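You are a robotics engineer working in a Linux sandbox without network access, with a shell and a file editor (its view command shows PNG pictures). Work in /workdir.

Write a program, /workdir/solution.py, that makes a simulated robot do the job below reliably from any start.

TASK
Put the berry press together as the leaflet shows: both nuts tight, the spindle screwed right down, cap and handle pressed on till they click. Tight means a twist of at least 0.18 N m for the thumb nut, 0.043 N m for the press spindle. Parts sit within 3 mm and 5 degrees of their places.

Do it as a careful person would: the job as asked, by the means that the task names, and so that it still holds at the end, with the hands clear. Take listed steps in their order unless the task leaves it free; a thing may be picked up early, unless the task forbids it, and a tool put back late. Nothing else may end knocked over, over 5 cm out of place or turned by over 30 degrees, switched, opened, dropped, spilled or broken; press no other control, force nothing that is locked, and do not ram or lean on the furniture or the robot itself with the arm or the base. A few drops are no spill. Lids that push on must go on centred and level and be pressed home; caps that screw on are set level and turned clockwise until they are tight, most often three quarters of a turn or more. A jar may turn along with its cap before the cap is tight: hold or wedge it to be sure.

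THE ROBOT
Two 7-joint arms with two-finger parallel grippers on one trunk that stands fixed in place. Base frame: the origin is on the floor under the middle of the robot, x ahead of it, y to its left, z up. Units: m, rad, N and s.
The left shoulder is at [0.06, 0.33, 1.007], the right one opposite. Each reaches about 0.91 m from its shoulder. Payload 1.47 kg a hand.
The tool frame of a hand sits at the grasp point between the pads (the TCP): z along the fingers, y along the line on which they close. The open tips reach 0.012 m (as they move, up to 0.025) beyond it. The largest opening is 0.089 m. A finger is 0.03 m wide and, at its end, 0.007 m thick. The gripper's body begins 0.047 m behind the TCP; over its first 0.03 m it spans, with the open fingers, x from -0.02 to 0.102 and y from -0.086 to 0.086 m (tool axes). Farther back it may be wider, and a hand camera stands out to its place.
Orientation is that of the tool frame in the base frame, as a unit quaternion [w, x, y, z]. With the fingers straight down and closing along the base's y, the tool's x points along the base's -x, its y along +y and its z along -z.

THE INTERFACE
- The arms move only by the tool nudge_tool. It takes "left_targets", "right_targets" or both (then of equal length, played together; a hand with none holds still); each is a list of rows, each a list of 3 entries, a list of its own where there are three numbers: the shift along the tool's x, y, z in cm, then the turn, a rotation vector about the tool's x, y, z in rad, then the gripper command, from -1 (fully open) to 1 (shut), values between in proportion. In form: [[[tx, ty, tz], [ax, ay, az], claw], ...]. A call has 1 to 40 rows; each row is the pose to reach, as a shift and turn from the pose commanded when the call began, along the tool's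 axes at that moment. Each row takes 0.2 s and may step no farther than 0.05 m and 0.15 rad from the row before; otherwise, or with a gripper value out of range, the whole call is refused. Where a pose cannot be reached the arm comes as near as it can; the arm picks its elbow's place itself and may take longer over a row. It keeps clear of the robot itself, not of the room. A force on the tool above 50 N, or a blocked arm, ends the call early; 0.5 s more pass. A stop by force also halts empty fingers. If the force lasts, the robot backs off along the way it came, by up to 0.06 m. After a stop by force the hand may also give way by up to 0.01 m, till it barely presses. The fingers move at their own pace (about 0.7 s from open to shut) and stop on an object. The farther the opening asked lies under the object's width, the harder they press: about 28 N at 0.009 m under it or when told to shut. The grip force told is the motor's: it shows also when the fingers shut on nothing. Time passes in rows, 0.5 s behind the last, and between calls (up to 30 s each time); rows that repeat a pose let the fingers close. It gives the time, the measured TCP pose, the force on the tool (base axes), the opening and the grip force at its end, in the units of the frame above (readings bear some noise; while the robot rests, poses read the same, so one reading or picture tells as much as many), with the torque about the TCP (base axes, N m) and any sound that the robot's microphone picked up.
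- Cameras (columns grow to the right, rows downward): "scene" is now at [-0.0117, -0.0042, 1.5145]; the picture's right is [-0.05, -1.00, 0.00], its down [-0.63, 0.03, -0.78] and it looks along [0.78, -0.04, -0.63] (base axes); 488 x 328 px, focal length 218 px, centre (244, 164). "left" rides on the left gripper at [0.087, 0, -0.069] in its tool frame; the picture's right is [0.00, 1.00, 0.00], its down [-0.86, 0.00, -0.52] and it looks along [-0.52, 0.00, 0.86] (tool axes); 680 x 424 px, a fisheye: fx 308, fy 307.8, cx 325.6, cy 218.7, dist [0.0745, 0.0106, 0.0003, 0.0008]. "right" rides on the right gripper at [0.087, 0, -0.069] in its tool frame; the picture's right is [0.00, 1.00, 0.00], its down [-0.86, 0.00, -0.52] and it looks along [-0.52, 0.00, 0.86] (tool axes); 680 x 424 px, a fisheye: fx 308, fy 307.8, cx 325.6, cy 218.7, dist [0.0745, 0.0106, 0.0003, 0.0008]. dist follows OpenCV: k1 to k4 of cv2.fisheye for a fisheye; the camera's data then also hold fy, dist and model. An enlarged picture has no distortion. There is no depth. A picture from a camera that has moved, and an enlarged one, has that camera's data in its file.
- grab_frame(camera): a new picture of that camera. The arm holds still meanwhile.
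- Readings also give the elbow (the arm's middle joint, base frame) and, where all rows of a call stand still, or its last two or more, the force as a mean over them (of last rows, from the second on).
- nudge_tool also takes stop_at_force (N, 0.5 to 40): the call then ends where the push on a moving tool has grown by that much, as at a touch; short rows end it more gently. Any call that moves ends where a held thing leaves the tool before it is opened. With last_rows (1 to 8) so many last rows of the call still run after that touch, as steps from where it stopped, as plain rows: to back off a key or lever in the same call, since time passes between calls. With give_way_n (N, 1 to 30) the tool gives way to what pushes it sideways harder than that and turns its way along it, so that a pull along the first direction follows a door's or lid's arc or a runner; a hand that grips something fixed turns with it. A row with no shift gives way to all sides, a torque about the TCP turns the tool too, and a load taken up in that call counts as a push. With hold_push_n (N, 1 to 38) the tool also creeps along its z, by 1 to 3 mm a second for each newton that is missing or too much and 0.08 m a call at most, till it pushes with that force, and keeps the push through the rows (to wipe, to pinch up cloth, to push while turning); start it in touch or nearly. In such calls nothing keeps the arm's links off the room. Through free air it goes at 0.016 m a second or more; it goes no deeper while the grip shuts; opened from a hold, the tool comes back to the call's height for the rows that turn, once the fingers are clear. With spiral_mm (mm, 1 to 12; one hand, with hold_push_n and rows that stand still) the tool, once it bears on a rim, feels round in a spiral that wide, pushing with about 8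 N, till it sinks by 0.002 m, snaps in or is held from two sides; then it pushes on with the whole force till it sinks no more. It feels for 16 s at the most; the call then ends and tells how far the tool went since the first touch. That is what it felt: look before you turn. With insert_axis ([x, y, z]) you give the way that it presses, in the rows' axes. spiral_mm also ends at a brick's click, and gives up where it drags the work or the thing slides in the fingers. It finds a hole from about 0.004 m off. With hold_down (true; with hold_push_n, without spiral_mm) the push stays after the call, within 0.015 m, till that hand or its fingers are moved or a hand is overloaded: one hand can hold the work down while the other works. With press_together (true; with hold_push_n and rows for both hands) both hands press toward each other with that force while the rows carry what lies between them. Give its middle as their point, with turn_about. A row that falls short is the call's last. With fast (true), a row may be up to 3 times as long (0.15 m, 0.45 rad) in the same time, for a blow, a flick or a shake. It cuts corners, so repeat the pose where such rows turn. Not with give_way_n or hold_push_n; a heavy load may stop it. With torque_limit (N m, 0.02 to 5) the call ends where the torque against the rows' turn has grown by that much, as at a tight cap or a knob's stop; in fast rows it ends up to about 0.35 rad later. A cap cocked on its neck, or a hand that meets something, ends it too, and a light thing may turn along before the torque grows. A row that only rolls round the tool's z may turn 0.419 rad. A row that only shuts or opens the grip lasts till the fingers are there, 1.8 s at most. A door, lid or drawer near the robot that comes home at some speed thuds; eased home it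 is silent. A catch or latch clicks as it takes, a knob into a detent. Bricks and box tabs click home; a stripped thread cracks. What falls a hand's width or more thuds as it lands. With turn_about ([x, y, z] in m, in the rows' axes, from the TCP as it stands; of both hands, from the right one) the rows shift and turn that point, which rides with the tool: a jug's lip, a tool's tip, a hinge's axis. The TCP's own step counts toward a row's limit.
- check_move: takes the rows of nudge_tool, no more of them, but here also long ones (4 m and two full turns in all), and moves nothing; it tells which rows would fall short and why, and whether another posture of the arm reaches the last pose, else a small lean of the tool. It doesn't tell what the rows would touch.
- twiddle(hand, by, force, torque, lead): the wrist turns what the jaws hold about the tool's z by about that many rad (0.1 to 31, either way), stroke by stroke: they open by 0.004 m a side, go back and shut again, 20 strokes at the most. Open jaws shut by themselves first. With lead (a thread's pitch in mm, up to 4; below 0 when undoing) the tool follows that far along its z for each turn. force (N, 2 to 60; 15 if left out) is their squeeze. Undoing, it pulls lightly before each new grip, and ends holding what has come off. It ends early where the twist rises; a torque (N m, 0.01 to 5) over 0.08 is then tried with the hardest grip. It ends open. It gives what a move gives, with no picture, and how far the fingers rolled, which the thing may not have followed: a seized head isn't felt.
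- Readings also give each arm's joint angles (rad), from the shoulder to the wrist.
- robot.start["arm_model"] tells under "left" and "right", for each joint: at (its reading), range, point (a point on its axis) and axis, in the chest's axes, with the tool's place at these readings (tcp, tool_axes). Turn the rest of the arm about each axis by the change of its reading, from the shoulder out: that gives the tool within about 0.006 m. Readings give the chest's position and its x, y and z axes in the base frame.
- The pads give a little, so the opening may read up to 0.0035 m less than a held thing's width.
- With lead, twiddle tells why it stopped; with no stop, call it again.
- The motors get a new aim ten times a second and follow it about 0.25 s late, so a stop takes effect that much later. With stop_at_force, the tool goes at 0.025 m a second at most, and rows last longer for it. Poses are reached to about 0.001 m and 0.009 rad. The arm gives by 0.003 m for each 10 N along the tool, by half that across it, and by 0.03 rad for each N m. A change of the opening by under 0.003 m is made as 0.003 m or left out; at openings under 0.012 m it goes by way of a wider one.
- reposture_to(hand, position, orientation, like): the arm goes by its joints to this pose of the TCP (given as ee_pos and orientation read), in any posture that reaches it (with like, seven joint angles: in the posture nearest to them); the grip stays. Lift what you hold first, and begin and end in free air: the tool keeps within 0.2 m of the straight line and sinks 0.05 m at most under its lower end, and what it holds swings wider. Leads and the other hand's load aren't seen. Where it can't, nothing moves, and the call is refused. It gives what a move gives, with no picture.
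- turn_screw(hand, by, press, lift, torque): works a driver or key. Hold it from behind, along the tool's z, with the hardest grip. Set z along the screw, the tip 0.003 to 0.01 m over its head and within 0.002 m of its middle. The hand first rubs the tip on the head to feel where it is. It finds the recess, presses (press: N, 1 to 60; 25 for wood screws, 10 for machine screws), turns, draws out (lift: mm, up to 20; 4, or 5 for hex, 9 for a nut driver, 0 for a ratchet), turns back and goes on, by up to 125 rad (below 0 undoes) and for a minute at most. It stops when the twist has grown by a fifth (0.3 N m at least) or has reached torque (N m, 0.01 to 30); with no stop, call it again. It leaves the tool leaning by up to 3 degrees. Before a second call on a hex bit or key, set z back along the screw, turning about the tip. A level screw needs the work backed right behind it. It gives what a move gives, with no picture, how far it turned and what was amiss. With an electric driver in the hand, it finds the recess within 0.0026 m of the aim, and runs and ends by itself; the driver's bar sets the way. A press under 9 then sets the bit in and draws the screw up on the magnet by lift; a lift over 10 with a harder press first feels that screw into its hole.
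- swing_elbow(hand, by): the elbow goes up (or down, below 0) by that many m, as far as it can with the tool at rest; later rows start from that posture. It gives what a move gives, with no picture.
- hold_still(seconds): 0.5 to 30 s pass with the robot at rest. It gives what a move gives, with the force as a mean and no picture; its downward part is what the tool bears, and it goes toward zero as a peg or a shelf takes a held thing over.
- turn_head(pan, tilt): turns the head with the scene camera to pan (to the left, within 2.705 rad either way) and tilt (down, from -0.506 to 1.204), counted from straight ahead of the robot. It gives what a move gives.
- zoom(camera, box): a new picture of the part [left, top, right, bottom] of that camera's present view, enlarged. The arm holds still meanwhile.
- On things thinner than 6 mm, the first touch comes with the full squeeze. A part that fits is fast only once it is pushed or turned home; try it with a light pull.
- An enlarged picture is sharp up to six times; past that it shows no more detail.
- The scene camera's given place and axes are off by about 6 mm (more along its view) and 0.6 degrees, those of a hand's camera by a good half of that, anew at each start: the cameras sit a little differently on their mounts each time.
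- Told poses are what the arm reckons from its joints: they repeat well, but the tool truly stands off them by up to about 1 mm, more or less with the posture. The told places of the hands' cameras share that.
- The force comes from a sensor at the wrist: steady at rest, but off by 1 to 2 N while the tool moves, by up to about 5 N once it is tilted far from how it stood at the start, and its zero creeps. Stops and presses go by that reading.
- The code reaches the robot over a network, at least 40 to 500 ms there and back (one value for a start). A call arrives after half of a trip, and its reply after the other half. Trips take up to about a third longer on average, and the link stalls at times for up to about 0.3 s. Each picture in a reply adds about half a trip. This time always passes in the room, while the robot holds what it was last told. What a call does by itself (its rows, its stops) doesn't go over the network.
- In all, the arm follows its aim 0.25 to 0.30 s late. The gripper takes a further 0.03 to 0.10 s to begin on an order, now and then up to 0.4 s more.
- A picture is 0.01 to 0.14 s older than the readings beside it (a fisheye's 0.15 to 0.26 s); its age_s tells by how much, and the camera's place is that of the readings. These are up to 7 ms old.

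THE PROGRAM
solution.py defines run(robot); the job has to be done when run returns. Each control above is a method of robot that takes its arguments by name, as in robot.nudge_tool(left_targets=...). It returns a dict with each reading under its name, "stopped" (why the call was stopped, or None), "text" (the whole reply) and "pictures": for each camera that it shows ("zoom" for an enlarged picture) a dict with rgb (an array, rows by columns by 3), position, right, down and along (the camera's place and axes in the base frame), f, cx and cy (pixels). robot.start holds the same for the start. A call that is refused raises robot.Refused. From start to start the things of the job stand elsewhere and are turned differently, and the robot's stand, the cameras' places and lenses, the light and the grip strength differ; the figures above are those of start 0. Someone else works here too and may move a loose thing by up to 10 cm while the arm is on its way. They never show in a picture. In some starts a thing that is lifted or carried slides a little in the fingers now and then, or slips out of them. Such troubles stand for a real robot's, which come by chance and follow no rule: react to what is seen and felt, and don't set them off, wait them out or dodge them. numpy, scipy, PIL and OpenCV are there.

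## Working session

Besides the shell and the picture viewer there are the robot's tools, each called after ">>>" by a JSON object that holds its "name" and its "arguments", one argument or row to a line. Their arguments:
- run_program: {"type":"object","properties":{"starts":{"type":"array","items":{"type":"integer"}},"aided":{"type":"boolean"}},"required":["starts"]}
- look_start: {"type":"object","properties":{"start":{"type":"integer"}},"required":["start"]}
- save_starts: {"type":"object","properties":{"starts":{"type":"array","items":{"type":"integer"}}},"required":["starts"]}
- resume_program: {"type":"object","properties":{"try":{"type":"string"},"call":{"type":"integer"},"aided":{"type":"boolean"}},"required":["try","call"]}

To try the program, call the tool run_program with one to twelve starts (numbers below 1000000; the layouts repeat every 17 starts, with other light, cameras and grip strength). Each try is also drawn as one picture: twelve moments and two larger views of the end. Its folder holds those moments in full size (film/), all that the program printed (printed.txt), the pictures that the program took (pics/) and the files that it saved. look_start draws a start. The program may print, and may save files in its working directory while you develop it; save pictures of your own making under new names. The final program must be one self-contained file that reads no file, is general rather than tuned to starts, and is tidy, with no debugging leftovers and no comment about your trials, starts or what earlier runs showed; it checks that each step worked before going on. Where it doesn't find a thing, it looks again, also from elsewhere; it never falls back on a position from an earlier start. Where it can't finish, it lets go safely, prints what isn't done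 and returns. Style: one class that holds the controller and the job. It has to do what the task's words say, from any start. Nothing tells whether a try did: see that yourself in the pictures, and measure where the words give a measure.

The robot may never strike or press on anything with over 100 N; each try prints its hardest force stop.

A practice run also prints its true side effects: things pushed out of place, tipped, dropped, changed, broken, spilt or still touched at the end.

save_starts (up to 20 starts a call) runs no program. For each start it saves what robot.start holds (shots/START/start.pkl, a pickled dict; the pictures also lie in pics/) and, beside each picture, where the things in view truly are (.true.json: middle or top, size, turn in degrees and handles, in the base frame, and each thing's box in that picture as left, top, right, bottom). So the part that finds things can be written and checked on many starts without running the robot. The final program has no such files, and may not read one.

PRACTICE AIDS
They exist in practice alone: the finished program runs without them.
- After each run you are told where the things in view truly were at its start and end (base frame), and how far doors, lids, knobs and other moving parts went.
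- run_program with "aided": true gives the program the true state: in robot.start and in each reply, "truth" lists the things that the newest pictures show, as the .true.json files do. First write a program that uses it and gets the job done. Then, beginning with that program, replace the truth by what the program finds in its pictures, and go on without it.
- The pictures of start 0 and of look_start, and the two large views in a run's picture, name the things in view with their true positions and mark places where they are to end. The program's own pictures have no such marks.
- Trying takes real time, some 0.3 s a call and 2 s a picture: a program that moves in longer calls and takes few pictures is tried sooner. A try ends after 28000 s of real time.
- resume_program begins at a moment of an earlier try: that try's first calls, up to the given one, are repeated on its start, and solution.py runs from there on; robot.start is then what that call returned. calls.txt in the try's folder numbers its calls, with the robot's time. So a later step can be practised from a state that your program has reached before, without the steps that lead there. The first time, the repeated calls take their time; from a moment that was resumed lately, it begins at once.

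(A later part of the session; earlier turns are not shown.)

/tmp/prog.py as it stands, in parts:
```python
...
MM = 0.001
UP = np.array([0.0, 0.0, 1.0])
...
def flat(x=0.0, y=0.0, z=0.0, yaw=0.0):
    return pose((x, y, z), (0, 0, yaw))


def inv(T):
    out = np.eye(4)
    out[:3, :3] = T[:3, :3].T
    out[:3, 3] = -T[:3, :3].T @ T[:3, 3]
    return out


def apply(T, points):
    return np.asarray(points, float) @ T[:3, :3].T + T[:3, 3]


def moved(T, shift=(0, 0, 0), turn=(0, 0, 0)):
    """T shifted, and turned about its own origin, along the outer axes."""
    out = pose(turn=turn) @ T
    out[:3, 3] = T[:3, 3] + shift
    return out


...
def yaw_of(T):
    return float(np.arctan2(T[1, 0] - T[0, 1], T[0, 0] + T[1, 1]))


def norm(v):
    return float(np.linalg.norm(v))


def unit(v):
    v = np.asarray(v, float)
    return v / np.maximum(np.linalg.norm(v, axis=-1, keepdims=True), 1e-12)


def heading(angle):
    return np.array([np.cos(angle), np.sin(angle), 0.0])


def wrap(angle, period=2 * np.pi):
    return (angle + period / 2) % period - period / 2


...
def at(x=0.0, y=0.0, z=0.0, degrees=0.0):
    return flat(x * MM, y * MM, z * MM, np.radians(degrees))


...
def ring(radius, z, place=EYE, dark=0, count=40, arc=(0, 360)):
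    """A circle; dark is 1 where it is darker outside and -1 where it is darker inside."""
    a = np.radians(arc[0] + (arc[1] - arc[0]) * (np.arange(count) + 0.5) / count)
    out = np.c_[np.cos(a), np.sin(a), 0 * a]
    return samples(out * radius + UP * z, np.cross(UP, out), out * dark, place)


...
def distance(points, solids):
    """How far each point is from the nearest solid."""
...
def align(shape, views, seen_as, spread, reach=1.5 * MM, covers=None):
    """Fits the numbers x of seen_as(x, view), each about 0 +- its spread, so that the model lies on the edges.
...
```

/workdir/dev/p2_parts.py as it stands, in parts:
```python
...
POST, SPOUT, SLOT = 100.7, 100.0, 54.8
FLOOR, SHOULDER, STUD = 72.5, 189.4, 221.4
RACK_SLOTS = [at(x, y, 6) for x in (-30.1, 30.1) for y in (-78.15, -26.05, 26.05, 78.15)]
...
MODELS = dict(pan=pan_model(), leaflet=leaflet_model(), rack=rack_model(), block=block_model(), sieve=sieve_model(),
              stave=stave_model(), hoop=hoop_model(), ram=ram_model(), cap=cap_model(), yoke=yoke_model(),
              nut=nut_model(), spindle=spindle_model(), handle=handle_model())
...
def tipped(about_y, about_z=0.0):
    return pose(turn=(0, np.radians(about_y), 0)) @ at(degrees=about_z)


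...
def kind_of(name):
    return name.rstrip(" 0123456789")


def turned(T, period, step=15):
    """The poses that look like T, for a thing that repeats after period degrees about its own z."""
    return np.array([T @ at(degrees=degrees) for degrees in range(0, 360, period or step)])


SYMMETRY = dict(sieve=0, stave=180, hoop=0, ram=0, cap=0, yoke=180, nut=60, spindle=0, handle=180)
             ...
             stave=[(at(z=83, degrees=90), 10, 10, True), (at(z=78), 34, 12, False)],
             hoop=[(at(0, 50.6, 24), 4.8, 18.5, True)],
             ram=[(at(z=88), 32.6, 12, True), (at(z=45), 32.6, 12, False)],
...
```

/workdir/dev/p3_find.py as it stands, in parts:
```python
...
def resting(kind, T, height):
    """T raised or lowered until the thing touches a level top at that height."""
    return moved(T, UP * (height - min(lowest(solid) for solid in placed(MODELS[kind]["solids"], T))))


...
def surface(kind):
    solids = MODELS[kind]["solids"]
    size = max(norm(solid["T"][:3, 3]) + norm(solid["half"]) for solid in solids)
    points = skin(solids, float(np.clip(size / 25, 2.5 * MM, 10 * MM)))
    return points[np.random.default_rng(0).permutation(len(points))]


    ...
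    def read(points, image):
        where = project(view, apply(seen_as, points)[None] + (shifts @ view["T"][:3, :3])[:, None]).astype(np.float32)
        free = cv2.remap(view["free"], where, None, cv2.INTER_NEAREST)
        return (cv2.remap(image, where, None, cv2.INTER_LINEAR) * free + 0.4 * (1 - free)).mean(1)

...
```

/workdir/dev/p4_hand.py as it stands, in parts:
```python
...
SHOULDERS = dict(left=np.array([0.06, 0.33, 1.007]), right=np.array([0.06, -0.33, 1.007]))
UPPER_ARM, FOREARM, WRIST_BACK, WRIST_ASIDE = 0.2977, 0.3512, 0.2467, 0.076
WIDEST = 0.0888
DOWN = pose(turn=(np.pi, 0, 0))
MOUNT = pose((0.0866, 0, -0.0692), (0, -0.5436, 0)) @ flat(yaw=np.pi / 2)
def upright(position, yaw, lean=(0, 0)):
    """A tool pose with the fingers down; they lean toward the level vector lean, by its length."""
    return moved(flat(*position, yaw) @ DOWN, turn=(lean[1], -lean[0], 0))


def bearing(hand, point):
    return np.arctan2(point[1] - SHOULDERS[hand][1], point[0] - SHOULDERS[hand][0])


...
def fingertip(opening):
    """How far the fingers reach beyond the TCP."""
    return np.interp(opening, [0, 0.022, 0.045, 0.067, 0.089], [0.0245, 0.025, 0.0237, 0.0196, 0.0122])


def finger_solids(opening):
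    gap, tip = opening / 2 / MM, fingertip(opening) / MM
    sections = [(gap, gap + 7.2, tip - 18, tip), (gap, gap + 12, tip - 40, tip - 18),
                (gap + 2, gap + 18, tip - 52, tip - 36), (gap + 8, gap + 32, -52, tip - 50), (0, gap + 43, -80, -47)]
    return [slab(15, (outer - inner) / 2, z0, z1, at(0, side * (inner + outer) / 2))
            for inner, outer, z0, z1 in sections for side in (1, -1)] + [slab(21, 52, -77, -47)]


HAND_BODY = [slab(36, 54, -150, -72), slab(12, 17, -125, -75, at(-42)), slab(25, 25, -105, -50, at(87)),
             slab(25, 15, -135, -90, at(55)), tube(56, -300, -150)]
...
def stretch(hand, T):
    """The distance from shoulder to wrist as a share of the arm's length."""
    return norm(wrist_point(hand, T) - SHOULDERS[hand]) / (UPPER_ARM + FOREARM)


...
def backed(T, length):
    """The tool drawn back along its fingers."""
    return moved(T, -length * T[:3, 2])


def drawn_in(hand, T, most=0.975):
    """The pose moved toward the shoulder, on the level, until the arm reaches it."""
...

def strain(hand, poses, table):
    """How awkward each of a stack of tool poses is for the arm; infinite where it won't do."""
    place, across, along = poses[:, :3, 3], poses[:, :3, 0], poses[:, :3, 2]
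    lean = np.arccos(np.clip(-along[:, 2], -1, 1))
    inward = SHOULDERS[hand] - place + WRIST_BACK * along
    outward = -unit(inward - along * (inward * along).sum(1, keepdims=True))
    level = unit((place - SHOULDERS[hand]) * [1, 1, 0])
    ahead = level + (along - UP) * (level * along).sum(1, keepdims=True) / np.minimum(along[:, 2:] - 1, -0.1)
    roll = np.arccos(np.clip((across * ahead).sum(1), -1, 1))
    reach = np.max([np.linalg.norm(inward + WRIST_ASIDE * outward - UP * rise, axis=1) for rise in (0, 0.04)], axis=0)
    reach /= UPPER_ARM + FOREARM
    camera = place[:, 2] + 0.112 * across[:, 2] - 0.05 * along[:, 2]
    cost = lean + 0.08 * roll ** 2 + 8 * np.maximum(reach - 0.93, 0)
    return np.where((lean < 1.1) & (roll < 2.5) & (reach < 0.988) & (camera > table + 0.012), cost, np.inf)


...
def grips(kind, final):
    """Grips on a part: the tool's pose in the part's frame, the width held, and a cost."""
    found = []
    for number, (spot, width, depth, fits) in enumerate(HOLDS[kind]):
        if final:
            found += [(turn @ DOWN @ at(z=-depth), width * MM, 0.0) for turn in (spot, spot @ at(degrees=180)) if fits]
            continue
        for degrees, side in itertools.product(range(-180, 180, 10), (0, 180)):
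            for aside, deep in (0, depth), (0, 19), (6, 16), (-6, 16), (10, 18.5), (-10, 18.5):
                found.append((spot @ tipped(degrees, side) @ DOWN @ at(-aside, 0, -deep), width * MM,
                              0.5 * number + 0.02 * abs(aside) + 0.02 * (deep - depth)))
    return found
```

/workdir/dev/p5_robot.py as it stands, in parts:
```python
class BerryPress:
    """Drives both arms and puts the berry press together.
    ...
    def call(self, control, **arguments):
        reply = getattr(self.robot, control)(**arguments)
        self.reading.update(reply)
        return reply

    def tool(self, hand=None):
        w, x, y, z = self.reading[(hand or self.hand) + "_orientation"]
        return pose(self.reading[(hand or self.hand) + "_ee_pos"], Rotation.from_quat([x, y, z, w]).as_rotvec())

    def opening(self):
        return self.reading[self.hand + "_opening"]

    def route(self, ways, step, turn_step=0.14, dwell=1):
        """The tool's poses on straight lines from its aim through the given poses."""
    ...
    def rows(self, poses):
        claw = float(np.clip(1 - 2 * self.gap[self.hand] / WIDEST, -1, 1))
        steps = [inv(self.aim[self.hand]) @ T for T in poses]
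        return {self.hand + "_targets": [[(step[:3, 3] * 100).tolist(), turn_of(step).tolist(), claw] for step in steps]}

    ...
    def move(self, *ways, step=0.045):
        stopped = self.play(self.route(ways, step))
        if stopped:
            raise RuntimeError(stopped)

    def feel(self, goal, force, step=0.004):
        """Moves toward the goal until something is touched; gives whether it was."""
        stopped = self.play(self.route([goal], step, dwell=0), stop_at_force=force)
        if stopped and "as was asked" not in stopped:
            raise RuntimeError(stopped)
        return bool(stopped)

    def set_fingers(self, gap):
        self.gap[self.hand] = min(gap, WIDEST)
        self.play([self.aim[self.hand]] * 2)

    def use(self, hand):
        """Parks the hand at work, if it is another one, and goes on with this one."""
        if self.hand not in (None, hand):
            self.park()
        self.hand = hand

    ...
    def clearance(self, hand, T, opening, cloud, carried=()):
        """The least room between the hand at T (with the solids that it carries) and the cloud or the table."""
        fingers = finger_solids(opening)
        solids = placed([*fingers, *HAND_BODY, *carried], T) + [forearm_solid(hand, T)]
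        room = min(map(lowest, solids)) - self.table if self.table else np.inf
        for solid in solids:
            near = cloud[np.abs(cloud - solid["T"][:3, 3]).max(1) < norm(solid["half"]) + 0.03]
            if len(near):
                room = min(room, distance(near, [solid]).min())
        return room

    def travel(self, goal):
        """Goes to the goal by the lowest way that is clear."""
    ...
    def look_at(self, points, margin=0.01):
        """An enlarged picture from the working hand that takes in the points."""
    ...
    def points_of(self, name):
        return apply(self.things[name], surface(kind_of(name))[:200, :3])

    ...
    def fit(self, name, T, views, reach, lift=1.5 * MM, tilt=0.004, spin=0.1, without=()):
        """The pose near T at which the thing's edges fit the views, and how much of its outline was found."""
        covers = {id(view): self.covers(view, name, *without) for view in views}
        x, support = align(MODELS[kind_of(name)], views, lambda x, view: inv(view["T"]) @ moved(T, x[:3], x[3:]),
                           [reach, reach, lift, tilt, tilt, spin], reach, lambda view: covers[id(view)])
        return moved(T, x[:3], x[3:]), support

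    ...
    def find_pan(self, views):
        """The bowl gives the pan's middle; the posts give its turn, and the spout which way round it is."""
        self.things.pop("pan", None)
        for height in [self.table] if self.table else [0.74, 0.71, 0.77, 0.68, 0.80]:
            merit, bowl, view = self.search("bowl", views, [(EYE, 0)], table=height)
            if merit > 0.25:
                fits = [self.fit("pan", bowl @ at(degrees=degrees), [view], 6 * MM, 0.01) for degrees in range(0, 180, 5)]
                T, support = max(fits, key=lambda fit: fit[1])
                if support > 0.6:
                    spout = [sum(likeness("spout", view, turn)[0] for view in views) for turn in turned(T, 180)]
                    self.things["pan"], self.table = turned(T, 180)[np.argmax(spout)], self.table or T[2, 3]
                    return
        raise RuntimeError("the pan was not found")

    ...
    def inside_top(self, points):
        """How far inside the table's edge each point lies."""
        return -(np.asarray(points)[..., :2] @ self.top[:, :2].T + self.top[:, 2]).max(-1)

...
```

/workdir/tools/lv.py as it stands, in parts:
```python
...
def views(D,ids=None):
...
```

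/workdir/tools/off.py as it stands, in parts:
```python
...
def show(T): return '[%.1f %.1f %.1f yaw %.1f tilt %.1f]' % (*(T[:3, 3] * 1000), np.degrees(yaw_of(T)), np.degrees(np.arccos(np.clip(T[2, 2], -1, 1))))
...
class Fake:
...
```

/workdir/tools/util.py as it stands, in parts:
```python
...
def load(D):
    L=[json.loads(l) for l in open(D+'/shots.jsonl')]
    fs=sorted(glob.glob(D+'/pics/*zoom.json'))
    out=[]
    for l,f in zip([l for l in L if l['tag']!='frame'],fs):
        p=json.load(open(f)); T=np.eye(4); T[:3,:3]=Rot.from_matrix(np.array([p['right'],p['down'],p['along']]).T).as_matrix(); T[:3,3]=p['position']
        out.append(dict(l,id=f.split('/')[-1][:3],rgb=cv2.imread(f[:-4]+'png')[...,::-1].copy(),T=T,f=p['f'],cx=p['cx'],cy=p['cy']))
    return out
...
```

```bash
cd /workdir; python3 - <<'E'
s=open('/workdir/dev/p5_robot.py').read()
s=s.replace('if merit > 0.25:\n                fits','if merit > 0.15:\n                fits')
s=s.replace('''        room = min(map(lowest, solids)) - self.table if self.table else np.inf''','''        room = min(map(lowest, solids)) - self.table + 2 * MM if self.table else np.inf''')
open('/workdir/dev/p5_robot.py','w').write(s)
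s=open('/workdir/dev/p4_hand.py').read()
s=s.replace('def strain(hand, poses, table):','def strain(hand, poses, opening, table):')
s=s.replace('''    cost = lean + 0.08 * roll ** 2 + 8 * np.maximum(reach - 0.93, 0)
    return np.where((lean < 1.1) & (roll < 2.5) & (reach < 0.988) & (camera > table + 0.012), cost, np.inf)
''','''    tips = place[:, 2] + fingertip(opening) * along[:, 2] - np.abs(poses[:, 2, :2]) @ [0.015, opening / 2 + 0.007]
    able = (lean < 1.1) & (roll < 2.5) & (reach < 0.988) & (camera > table + 0.012) & (tips > table + 0.7 * MM)
    return np.where(able, lean + 0.08 * roll ** 2 + 8 * np.maximum(reach - 0.93, 0), np.inf)
''')
s=s.replace('''                              0.5 * number + 0.02 * abs(aside) + 0.02 * (deep - depth)))
    return found
''','''                              0.5 * number + 0.02 * abs(aside) + 0.02 * (deep - depth)))
    return [(grip, width, cost) for grip, width, cost in found
            if distance(apply(inv(grip), surface(kind)[:, :3]), finger_solids(width + ROOM) + HAND_BODY).min() > 0.5 * MM]
''')
s=s.replace('WIDEST = 0.0888\n','WIDEST, ROOM = 0.0888, 0.009\n')
open('/workdir/dev/p4_hand.py','w').write(s)
s=open('/workdir/dev/p2_parts.py').read()
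s=s.replace('hoop=[(at(0, 50.6, 24), 4.8, 18.5, True)]','hoop=[(at(0, 50.6, 24), 4.8, 19, True)]')
open('/workdir/dev/p2_parts.py','w').write(s)
E
cat > dev/p6_job.py <<'E'

    def free_spots(self, room, *without):
        """Spots on the table with that much room around them, and the room of each."""
        spots = np.mgrid[0.3:0.8:0.02, -0.6:0.6:0.02, 0:1].reshape(3, -1).T + UP * self.table
        rooms = np.minimum(spatial.cKDTree(self.cloud(*without)[:, :2]).query(spots[:, :2])[0], self.inside_top(spots))
        return spots[rooms > room], rooms[rooms > room]

    def touch_table(self):
        """Feels the table's height with the fingertips, at a free spot near the pan."""
        hand, cloud = self.hand, self.cloud()
        spots, _ = self.free_spots(0.045)
        poses = np.array([upright(spot + UP * (fingertip(0) + 0.018), bearing(hand, spot)) for spot in spots])
        costs = strain(hand, poses, 0, self.table) + np.linalg.norm(spots - self.things["pan"][:3, 3], axis=1)
        for T in poses[np.argsort(costs)[:np.isfinite(costs).sum()]]:
            if self.clearance(hand, T, 0, cloud) > 0.019:
                self.gap[hand] = 0
                self.travel(T)
                if self.feel(moved(T, -UP * 0.035), 2.5, step=0.002):
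                    self.table = self.tool()[2, 3] - fingertip(0)
                    self.move(moved(T, UP * 0.02))
                    return
        raise RuntimeError("the table was not felt")

    def calibrate(self, hand):
        """Finds how the camera sits on the hand, from pictures of the pan with the wrist rolled four ways."""
        self.use(hand)
        self.touch_table()
        self.gap[hand], views, pan = WIDEST, [], self.things["pan"]
        above = drawn_in(hand, upright(pan[:3, 3] + UP * 0.28, 0), 0.95)[:3, 3]
        for roll in -2.2, -0.75, 0.75, 2.2:
            self.travel(upright(above, bearing(hand, above) + roll))
            views.append(self.look_at(apply(pan, ring(115, FLOOR)[:, :3]), 0.02))
        pan, mount = flat(*pan[:2, 3], self.table, yaw_of(pan)), self.mount[hand]
        for reach in 9 * MM, 4 * MM, 2 * MM, 1.5 * MM:
            def poses(x):
                return moved(mount, x[:3], x[3:6]), moved(pan, (*x[6:8], 0), x[8:])

            def seen_as(x, view):
                camera, thing = poses(x)
                return inv(view["tool"] @ camera) @ thing

            x, support = align(MODELS["pan"], views, seen_as, [0.004] * 3 + [0.007] * 3 + [0.01, 0.01, 0.003, 0.003, 0.03],
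                               reach, lambda view: view["fingers"])
            mount, pan = poses(x)
        if support < 0.6:
            raise RuntimeError(f"the {hand} camera could not be calibrated")
        self.mount[hand], self.things["pan"] = mount, flat(*pan[:2, 3], self.table, yaw_of(pan))

    def refine(self, views):
        """Fits all things anew to older views, now that the cameras' places are known."""
        for view in views:
            view["T"] = view["tool"] @ self.mount[view["camera"]]
        rack = self.things.get("rack")
        for name in [name for name in self.things if name != "pan" and kind_of(name) not in ("stave", "rack")]:
            T = resting(kind_of(name), self.things[name], self.table)
            for reach in 9 * MM, 3 * MM:
                T, _ = self.fit(name, T, views, reach, lift=0.5 * MM)
            self.things[name] = T
        if rack is not None:
            staves = [name for name in self.things if kind_of(name) == "stave"]
            rack = resting("rack", rack, self.table)
            for reach in 7 * MM, 3 * MM:
                rack, _ = self.fit("full rack", rack, views, reach, lift=0.5 * MM, without=("rack", *staves))
            self.things.update(rack=rack, **{name: rack @ slot for name, slot in zip(staves, RACK_SLOTS)})

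    def locate(self, name, reach=4 * MM):
        """Looks at a thing from where the hand is and brings its pose up to date."""
        view = self.look_at(self.points_of(name), reach + 0.005)
        T, support = self.fit(name, self.things[name], [view], reach)
        T, support = self.fit(name, T, [view], 1.5 * MM)
        if support < 0.4:
            raise RuntimeError(f"the {name} is not where it was")
        self.things[name] = T

    # ------------------------------------------------------------ taking and setting down

    def reaches(self, hand, ways):
        """Asks the robot whether the hand gets through these poses."""
        self.use(hand)
        try:
            reply = self.call("check_move", **self.rows(self.route(ways, 0.3, 0.7, dwell=0)[:40]))
        except self.robot.Refused:
            return False
        return "short" not in reply["text"]

    def plans(self, name, goals, final):
        """Ways to take a part to one of the goals in one grip, the easiest first."""
        kind, cloud = kind_of(name), self.cloud(name)
        starts, options, found = turned(self.things[name], SYMMETRY[kind]), [], []
        for hand, (grip, width, cost) in itertools.product(SHOULDERS, grips(kind, final)):
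            taking = strain(hand, starts @ grip, width + ROOM, self.table)
            if taking.min() < np.inf:
                setting = strain(hand, goals @ grip, width + ROOM, self.table) + 0.002 * np.arange(len(goals))
                cost += 0.1 * (hand != self.hand)
                options.append((cost + taking.min() + setting.min(), cost, hand, grip, width, taking, setting))

        def easiest(poses, costs):
            for index in np.argsort(costs)[:min(np.isfinite(costs).sum(), 14)]:
                T = poses[index] @ grip
                if all(self.clearance(hand, backed(T, back), width + ROOM, cloud) > 2.5 * MM for back in (0, 0.03, 0.06)):
                    return poses[index], costs[index]
            return None, np.inf

        for least, cost, hand, grip, width, taking, setting in sorted(options, key=lambda option: option[0])[:300]:
            found.sort(key=lambda plan: plan[0])
            while found and found[0][0] <= least:
                yield found.pop(0)[1:]
            if least < np.inf:
                start, taken = easiest(starts, taking)
                goal, set_down = easiest(goals, setting) if start is not None else (None, np.inf)
                if goal is not None:
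                    found.append((cost + taken + set_down, hand, start, grip, width, goal))
        yield from (plan[1:] for plan in sorted(found, key=lambda plan: plan[0]))

    def plan(self, name, goals, final):
        for hand, start, grip, width, goal in itertools.islice(self.plans(name, goals, final), 12):
            over = [drawn_in(hand, moved(T @ grip, UP * 0.1)) for T in (start, goal)]
            if self.reaches(hand, [over[0], start @ grip, over[0], over[1], goal @ grip]):
                return start, grip, width, goal
        return None

    def take(self, name, goals, final):
        """Picks a part up in a grip that suits one of the goals; gives that goal, or None if no grip does."""
        plan = self.plan(name, goals, final)
        if not plan:
            return None
        start, grip, width, goal = plan
        self.gap[self.hand], self.things[name] = width + ROOM, start
        self.travel(drawn_in(self.hand, backed(start @ grip, 0.06), 0.985))
        self.locate(name)
        part = self.things[name]
        T = moved(start, part[:3, 3] - start[:3, 3], (0, 0, yaw_of(part @ inv(start)))) @ grip
        self.move(backed(T, 0.03), step=0.02)
        if self.feel(T, 5, step=0.005) and norm(self.tool()[:3, 3] - T[:3, 3]) > 2 * MM:
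            raise RuntimeError(f"the fingers met something on the way to the {name}")
        self.set_fingers(0)
        if not -4.5 * MM < self.opening() - width < 3 * MM:
            raise RuntimeError(f"the fingers did not close on the {name}")
        self.load = name, moved(inv(grip), (inv(self.tool()) @ T)[:3, 3] * [1, 0, 1])
        return goal

    def lift(self, height):
        self.move(drawn_in(self.hand, moved(self.aim[self.hand], UP * height), 0.995), step=0.015)

    def let_go(self, back=0.05):
        name, held = self.load
        self.things[name], self.load = self.tool() @ held, None
        self.set_fingers(self.opening() + ROOM + 2 * MM)
        self.move(drawn_in(self.hand, backed(self.aim[self.hand], back), 0.99), step=0.02)

    # ------------------------------------------------------------ bringing the pan within reach

    def shortfall(self, pan, hands=tuple(SHOULDERS)):
        """By how much the arms are too short for the work on a pan that stands there."""
        def lack(hand, place):
            return max(stretch(hand, upright((pan @ place)[:3, 3], 0)) - 0.965, 0) * (UPPER_ARM + FOREARM)

        staves = max(lack("left", at(degrees=45 * k) @ at(SLOT, 0, 215)) for k in range(8))
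        return staves + sum(min(lack(hand, place) for hand in hands)
                            for place in (at(z=300), at(POST, 0, 260), at(-POST, 0, 260)))

    def rim_grips(self):
        """For each way that the pan can be pulled, a hand and its pose with the fingers astride the rim."""
        pan, cloud, found = self.things["pan"], self.cloud(), []
        for degrees in range(0, 360, 6):
            spot = pan @ at(degrees=degrees - 90) @ at(0, 86.2, 57)
            poses = np.array([spot @ tipped(lean, side) @ DOWN @ at(z=-25 - 15 * abs(np.sin(np.radians(lean))))
                              for lean in (0, 12, -12) for side in (0, 180)])
            options = [(cost, hand, T) for hand in SHOULDERS for cost, T in zip(strain(hand, poses, 0.014, self.table), poses)]
            for cost, hand, T in sorted(options, key=lambda option: option[0]):
                if cost < np.inf and self.clearance(hand, T, 0.014, cloud) > 1.5 * MM:
                    found.append((yaw_of(pan) + np.radians(degrees), cost, hand, T))
                    break
        return found

    def best_pull(self):
        """The straight pull that does most good: the hand, its grip, the shift, and the loose parts in the way."""
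        pan, best = self.things["pan"], None
        trees = {name: spatial.cKDTree(apply(T, surface(kind_of(name))[:, :3])[:, :2]) for name, T in self.things.items()
                 if name != "pan" and kind_of(name) != "stave"}
        body, feet = self.points_of("pan")[:, :2], apply(pan, ring(110, 0, count=12)[:, :3])
        body = np.vstack([body, apply(pan, ring(116, 0, count=8, arc=(-22.5, 337.5))[:, :3])[:, :2]])
        rims, now = self.rim_grips(), {name: tree.query(body)[0].min() for name, tree in trees.items()}

        def worth(T):
            return 60 * self.shortfall(T) + 6 * min(self.shortfall(T, ["right"]), 0.05)

        for way in np.radians(range(0, 360, 6)):
            near = [(abs(wrap(way - rim[0])) * 2 + 0.3 * rim[1], *rim[2:]) for rim in rims if abs(wrap(way - rim[0])) < 0.27]
            blocking = set()
            for length in np.arange(0.01, 0.25, 0.01) if near else ():
                effort, hand, grip = min(near, key=lambda rim: rim[0])
                shift = heading(way) * length
                ahead = np.vstack([body, apply(grip, [(x, y, 0) for x in (-0.015, 0.015) for y in (-0.014, 0.014)])[:, :2]])
                rooms = {name: tree.query(ahead + shift[:2])[0].min() for name, tree in trees.items()}
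                blocking |= {name for name in rooms if rooms[name] < min(0.018, now[name] - MM)}
                if blocking & {"rack", "block", "leaflet"} or self.inside_top(feet + shift).min() < 0.02:
                    break
                crowding = sum(max(0.045 - rooms[name], 0) for name in rooms if name not in blocking)
                cost = worth(moved(pan, shift)) + 0.3 * effort + length + 0.4 * len(blocking) + 8 * crowding
                if cost < (best[0] if best else worth(pan)):
                    best = cost, hand, grip, shift, set(blocking)
        return best and best[1:]

    def pull_pan(self, hand, grip, shift):
        self.use(hand)
        self.gap[hand], grip = 0.014, inv(self.things["pan"]) @ grip
        self.travel(drawn_in(hand, backed(self.things["pan"] @ grip, 0.07)))
        self.locate("pan")
        T = self.things["pan"] @ grip
        self.move(backed(T, 0.02), step=0.02)
        self.feel(T, 3)
        self.set_fingers(0)
        start = self.tool()
        self.move(moved(start, unit(shift) * 0.01), step=0.004)
        give = self.aim[hand][:3, 3] - self.tool()[:3, 3]
        give[2] = start[2, 3] - self.tool()[2, 3]
        try:
            self.move(moved(start, unit(shift) * 0.014 + UP * give[2]), moved(start, shift + give), step=0.006)
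        finally:
            self.things["pan"] = moved(self.things["pan"], (self.tool()[:3, 3] - start[:3, 3]) * [1, 1, 0])
            self.move(moved(start, (self.tool()[:3, 3] - start[:3, 3]) * [1, 1, 0]), step=0.004)
            self.set_fingers(0.014)
            self.move(backed(self.aim[hand], 0.07), step=0.02)
        self.locate("pan", 8 * MM)
E
cat > /tmp/t.py <<'E'
import sys; sys.path.insert(0,'/workdir/tools')
from off import *
for s in (5,7,8,9,11,14,16,0):
    b=BerryPress(Fake(s)); b.__dict__.update(pickle.load(open(f'/workdir/v/world{s}.pkl','rb'))); t=time.time()
    print(s,show(b.things['pan']),'short %.3f %.3f'%(b.shortfall(b.things['pan']),b.shortfall(b.things['pan'],['right'])))
    for i in range(3):
        if b.shortfall(b.things['pan'])<0.002: break
        p=b.best_pull()
        if not p: print('   none'); break
        b.things['pan']=moved(b.things['pan'],p[2]); print('   ',p[0],p[2],p[3],show(b.things['pan']),'short %.3f %.3f'%(b.shortfall(b.things['pan']),b.shortfall(b.things['pan'],['right'])),'t %.1f'%(time.time()-t))
        for n in p[3]: b.things.pop(n)
E
python3 /tmp/t.py
```

```text
5 [662.5 -35.2 744.5 yaw -79.9 tilt 0.2] short 0.119 0.168
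    right [-0.0951  0.0309  0.    ] set() [567.4 -4.3 744.5 yaw -79.9 tilt 0.2] short 0.000 0.000 t 5.3
7 [575.8 -50.0 736.9 yaw -85.1 tilt 0.5] short 0.023 0.023
    right [-0.0274  0.0122  0.    ] set() [548.4 -37.8 736.9 yaw -85.1 tilt 0.5] short 0.000 0.000 t 5.3
8 [549.5 -62.4 741.0 yaw -89.8 tilt 0.4] short 0.011 0.011
    left [-0.0274 -0.0122  0.    ] set() [522.1 -74.6 741.0 yaw -89.8 tilt 0.4] short 0.000 0.000 t 6.3
9 [585.3 47.9 734.8 yaw 176.8 tilt 0.2] short 0.029 0.074
    right [-0.1046  0.034   0.    ] set() [480.7 81.8 734.8 yaw 176.8 tilt 0.2] short 0.000 0.004 t 6.6
11 [631.5 35.0 733.9 yaw -90.1 tilt 0.3] short 0.027 0.135
    left [-0.0696 -0.0073  0.    ] set() [561.9 27.7 733.9 yaw -90.1 tilt 0.3] short 0.000 0.022 t 4.8
14 [613.3 50.9 740.5 yaw 6.3 tilt 0.1] short 0.051 0.136
    right [-0.0401  0.0446  0.    ] set() [573.2 95.5 740.5 yaw 6.3 tilt 0.1] short 0.000 0.120 t 5.2
16 [605.1 -26.6 733.6 yaw -83.7 tilt 0.2] short 0.031 0.043
    right [-0.0571  0.0185  0.    ] set() [548.1 -8.1 733.6 yaw -83.7 tilt 0.2] short 0.000 0.000 t 5.2
0 [672.8 83.3 745.2 yaw -88.5 tilt 0.3] short 0.102 0.311
    right [-0.0497  0.0052  0.    ] set() [623.1 88.6 745.2 yaw -88.5 tilt 0.3] short 0.000 0.168 t 4.1
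```

```bash
cd /workdir; ls; wc -l dev/*.py; cat dev/p1_geom.py
```

```text
dev
pics
runs
shots
solution.py
start0
tools
v
   61 dev/base0.py
   10 dev/e1.py
   32 dev/e2.py
   32 dev/e3.py
   37 dev/e4.py
   21 dev/e5.py
   17 dev/e6.py
    2 dev/e7.py
   32 dev/harness.py
  262 dev/p1_geom.py
  172 dev/p2_parts.py
  171 dev/p3_find.py
  110 dev/p4_hand.py
  271 dev/p5_robot.py
  225 dev/p6_job.py
 1455 total
import functools
import itertools

import cv2
import numpy as np
from scipy import ndimage, spatial
from scipy.spatial.transform import Rotation

MM = 0.001
UP = np.array([0.0, 0.0, 1.0])
EYE = np.eye(4)


# ---------------------------------------------------------------- poses

def pose(shift=(0, 0, 0), turn=(0, 0, 0)):
    """A 4 x 4 pose from a shift and a rotation vector."""
    T = np.eye(4)
    T[:3, :3] = cv2.Rodrigues(np.array(turn, float))[0]
    T[:3, 3] = shift
    return T


def flat(x=0.0, y=0.0, z=0.0, yaw=0.0):
    return pose((x, y, z), (0, 0, yaw))


def inv(T):
    out = np.eye(4)
    out[:3, :3] = T[:3, :3].T
    out[:3, 3] = -T[:3, :3].T @ T[:3, 3]
    return out


def apply(T, points):
    return np.asarray(points, float) @ T[:3, :3].T + T[:3, 3]


def moved(T, shift=(0, 0, 0), turn=(0, 0, 0)):
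    """T shifted, and turned about its own origin, along the outer axes."""
    out = pose(turn=turn) @ T
    out[:3, 3] = T[:3, 3] + shift
    return out


def turn_of(T):
    return Rotation.from_matrix(T[:3, :3]).as_rotvec()


def yaw_of(T):
    return float(np.arctan2(T[1, 0] - T[0, 1], T[0, 0] + T[1, 1]))


def norm(v):
    return float(np.linalg.norm(v))


def unit(v):
    v = np.asarray(v, float)
    return v / np.maximum(np.linalg.norm(v, axis=-1, keepdims=True), 1e-12)


def heading(angle):
    return np.array([np.cos(angle), np.sin(angle), 0.0])


def wrap(angle, period=2 * np.pi):
    return (angle + period / 2) % period - period / 2


def swing(a, b):
    """The least rotation vector that takes direction a to direction b."""
    axis = np.cross(a, b)
    return unit(axis) * np.arctan2(norm(axis), np.dot(a, b))


# ---------------------------------------------------------------- shapes
# A model is a list of solids (for hiding and clearance) and of edge samples (for fitting).
# Their sizes are given in mm. An edge sample is a point, its tangent, and the direction
# toward the darker side where that is known.

def at(x=0.0, y=0.0, z=0.0, degrees=0.0):
    return flat(x * MM, y * MM, z * MM, np.radians(degrees))


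def slab(half_x, half_y, z0, z1, place=EYE, paint=None):
    return dict(T=place @ at(z=(z0 + z1) / 2), half=np.array([half_x, half_y, (z1 - z0) / 2]) * MM, paint=paint)


def tube(radius, z0, z1, bore=0.0, place=EYE, paint=None):
    return dict(slab(radius, radius, z0, z1, place, paint), radius=radius * MM, bore=bore * MM)


def samples(points, tangents, dark, place):
    R = place[:3, :3].T
    return np.hstack([apply(place, points * MM), unit(tangents) @ R, dark @ R])


def ring(radius, z, place=EYE, dark=0, count=40, arc=(0, 360)):
    """A circle; dark is 1 where it is darker outside and -1 where it is darker inside."""
    a = np.radians(arc[0] + (arc[1] - arc[0]) * (np.arange(count) + 0.5) / count)
    out = np.c_[np.cos(a), np.sin(a), 0 * a]
    return samples(out * radius + UP * z, np.cross(UP, out), out * dark, place)


def line(a, b, place=EYE, dark=(0, 0, 0), count=8):
    a, b = np.array(a, float), np.array(b, float)
    share = (np.arange(count)[:, None] + 1.0) / (count + 1)
    return samples(a + share * (b - a), np.tile(b - a, (count, 1)), np.tile(dark, (count, 1)), place)


def limb(radius, z0, z1, place=EYE, dark=0, count=6):
    """The two sides of a cylinder, which shift with the viewpoint: axis point, axis, radius, dark."""
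    axis = line((0, 0, z0), (0, 0, z1), place, count=count)[:, :6]
    return np.vstack([np.c_[axis, np.full(count, side * radius * MM), np.full(count, dark)] for side in (1, -1)])


def box_edges(half_x, half_y, z0, z1, place=EYE, count=8):
    corners = [(half_x, half_y), (-half_x, half_y), (-half_x, -half_y), (half_x, -half_y)]
    edges = []
    for a, b in zip(corners, corners[1:] + corners[:1]):
        edges += [line((*a, z0), (*b, z0), place, count=count), line((*a, z1), (*b, z1), place, count=count),
                  line((*a, z0), (*a, z1), place, count=count)]
    return edges


def model(solids, edges, limbs=()):
    return dict(solids=list(solids), edges=np.vstack([np.zeros((0, 9)), *edges]),
                limbs=np.vstack([np.zeros((0, 8)), *limbs]))


def placed(solids, T):
    return [dict(solid, T=T @ solid["T"]) for solid in solids]


def span_in_circle(start, way, radius):
    a = np.maximum((way[:, :2] ** 2).sum(1), 1e-14)
    b = (start[:, :2] * way[:, :2]).sum(1)
    square = b * b - a * ((start[:, :2] ** 2).sum(1) - radius ** 2)
    root = np.sqrt(np.maximum(square, 0))
    return np.where(square > 0, (-b - root) / a, np.inf), np.where(square > 0, (-b + root) / a, -np.inf)


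def hidden(points, eye, solids, shrink=0.25 * MM):
    """Which points the solids hide from the eye."""
    out = np.zeros(len(points), bool)
    for solid in solids:
        back = inv(solid["T"])
        start = apply(back, points)
        way = apply(back, eye) - start
        way[np.abs(way) < 1e-9] = 1e-9
        half = solid["half"] - shrink
        low, high = (-half - start) / way, (half - start) / way
        enter = np.maximum(np.minimum(low, high).max(1), 0)
        leave = np.minimum(np.maximum(low, high).min(1), 1)
        through = enter < leave
        if "radius" in solid and through.any():
            a, b = span_in_circle(start, way, solid["radius"] - shrink)
            enter, leave = np.maximum(enter, a), np.minimum(leave, b)
            through = enter < leave
            if solid["bore"]:
                a, b = span_in_circle(start, way, solid["bore"] + shrink)
                through &= (a > enter) | (b < leave)
        out |= through
    return out


def distance(points, solids):
    """How far each point is from the nearest solid."""
    out = np.full(len(points), np.inf)
    for solid in solids:
        p = apply(inv(solid["T"]), points)
        d = np.abs(p) - solid["half"]
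        if "radius" in solid:
            r = np.hypot(p[:, 0], p[:, 1])
            d = np.c_[np.maximum(r - solid["radius"], solid["bore"] - r if solid["bore"] else -1.0), d[:, 2]]
        out = np.minimum(out, np.linalg.norm(np.maximum(d, 0), axis=1) + np.minimum(d.max(1), 0))
    return out


# ---------------------------------------------------------------- fitting models to pictures
# A view is a picture without distortion: rgb, its blurred copy, f, centre and the camera's pose T.

def project(view, points):
    """Pixels of points that are given in the camera's frame."""
    return points[..., :2] / np.maximum(points[..., 2:], 1e-3) * view["f"] + view["centre"]


def all_edges(shape, eye):
    """The edge samples of a model, with the cylinders' sides as the eye (in the model's frame) sees them."""
    centre, axis, radius, dark = np.split(shape["limbs"], [3, 6, 7], axis=1)
    toward = eye - centre
    toward -= axis * (toward * axis).sum(1, keepdims=True)
    sine = np.clip(np.abs(radius) / np.maximum(np.linalg.norm(toward, axis=1, keepdims=True), 1e-6), 0, 1)
    out = unit(toward) * sine + np.cross(axis, unit(toward)) * np.sign(radius) * np.sqrt(1 - sine ** 2)
    return np.vstack([shape["edges"], np.hstack([centre + out * np.abs(radius), axis, out * dark])])


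def outline(shape, seen_as, view, covers=(), border=4):
    """The visible edge samples of a model at the pose seen_as; covers are solids in the camera's frame."""
    eye = inv(seen_as)[:3, 3]
    edges = all_edges(shape, eye)
    points = apply(seen_as, edges[:, :3])
    pixels = project(view, points)
    along = project(view, points + 1e-4 * edges[:, 3:6] @ seen_as[:3, :3].T) - pixels
    normals = unit(along)[:, ::-1] * [1, -1]
    darker = ((project(view, points + 1e-4 * edges[:, 6:] @ seen_as[:3, :3].T) - pixels) * normals).sum(1)
    keep = (points[:, 2] > 0.02) & (pixels > border).all(1) & (pixels < np.array(view["rgb"].shape[1::-1]) - border).all(1)
    keep[keep] = ~hidden(edges[keep, :3], eye, shape["solids"]) & ~hidden(points[keep], np.zeros(3), covers, -0.6 * MM)
    normals[darker < 0] *= -1
    return dict(index=np.flatnonzero(keep), points=edges[keep, :3], pixels=pixels[keep], normals=normals[keep],
                signed=np.abs(darker[keep]) > 1e-6, scale=view["f"] / points[keep, 2])


def edge_strength(slope, signed):
    """0 to 1 from the colour's slope toward the normal; a signed edge has to get darker that way."""
    size = np.linalg.norm(slope, axis=-1) * np.where(signed, slope.sum(-1) < 0, 1)
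    return size ** 2 / (size ** 2 + 30.0), size


def find_edges(view, seen, window):
    """For each sample, the offset along its normal to the best edge within window pixels, and its strength."""
    steps = np.arange(-np.ceil(window) - 2, np.ceil(window) + 2.1, 0.5, dtype=np.float32)
    where = (seen["pixels"][:, None] + steps[None, :, None] * seen["normals"][:, None]).astype(np.float32)
    colours = cv2.remap(view["soft"], where[..., 0], where[..., 1], cv2.INTER_LINEAR, borderMode=cv2.BORDER_REPLICATE)
    strength, size = edge_strength((colours[:, 4:] - colours[:, :-4]) / 2, seen["signed"][:, None])
    steps = steps[3:-3]
    left, middle, right = size[:, :-2], size[:, 1:-1], size[:, 2:]
    score = np.sqrt(middle) * strength[:, 1:-1] * (middle >= left) * (middle > right) * np.exp(-(steps / window) ** 2)
    rows, best = np.arange(len(score)), score.argmax(1)
    left, middle, right = left[rows, best], middle[rows, best], right[rows, best]
    fine = 0.25 * (right - left) / np.maximum(2 * middle - left - right, 1e-6)
    return steps[best] + np.clip(fine, -0.25, 0.25), strength[rows, best + 1] * (score[rows, best] > 0)


def align(shape, views, seen_as, spread, reach=1.5 * MM, covers=None):
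    """Fits the numbers x of seen_as(x, view), each about 0 +- its spread, so that the model lies on the edges.

    Gives x and the share of the visible outline that then lies on an edge."""
    spread = np.asarray(spread, float)
    x, support = np.zeros(len(spread)), 0.0
    for share in (1, 1, 0.6, 0.4, 0.25, 0.15, 0.1, 0.1):
        normal, pull, hits, count = np.diag(spread ** -2), -x * spread ** -2, 0.0, 0
        for view in views:
            T = seen_as(x, view)
            seen = outline(shape, T, view, covers(view) if covers else ())
            if len(seen["index"]) < 4:
                continue
            scale = np.median(seen["scale"])
            tight = max(1.5, 0.3 * MM * scale)
            window = max(tight, min(reach * share * scale, 30))
            offset, strength = find_edges(view, seen, window)
            slopes = np.array([((project(view, apply(seen_as(x + step, view), seen["points"])) - seen["pixels"])
                                * seen["normals"]).sum(1) for step in np.eye(len(x)) * 1e-5]).T / 1e-5
            weight = strength / (1 + (offset / (0.5 * window)) ** 2) / window ** 2
            normal += slopes.T @ (slopes * weight[:, None])
            pull += slopes.T @ (offset * weight)
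            hits += (strength * (np.abs(offset) < tight)).sum()
            count += len(offset)
        x = x + np.linalg.solve(normal, pull)
        support = hits / max(count, 20)
    return x, support
```

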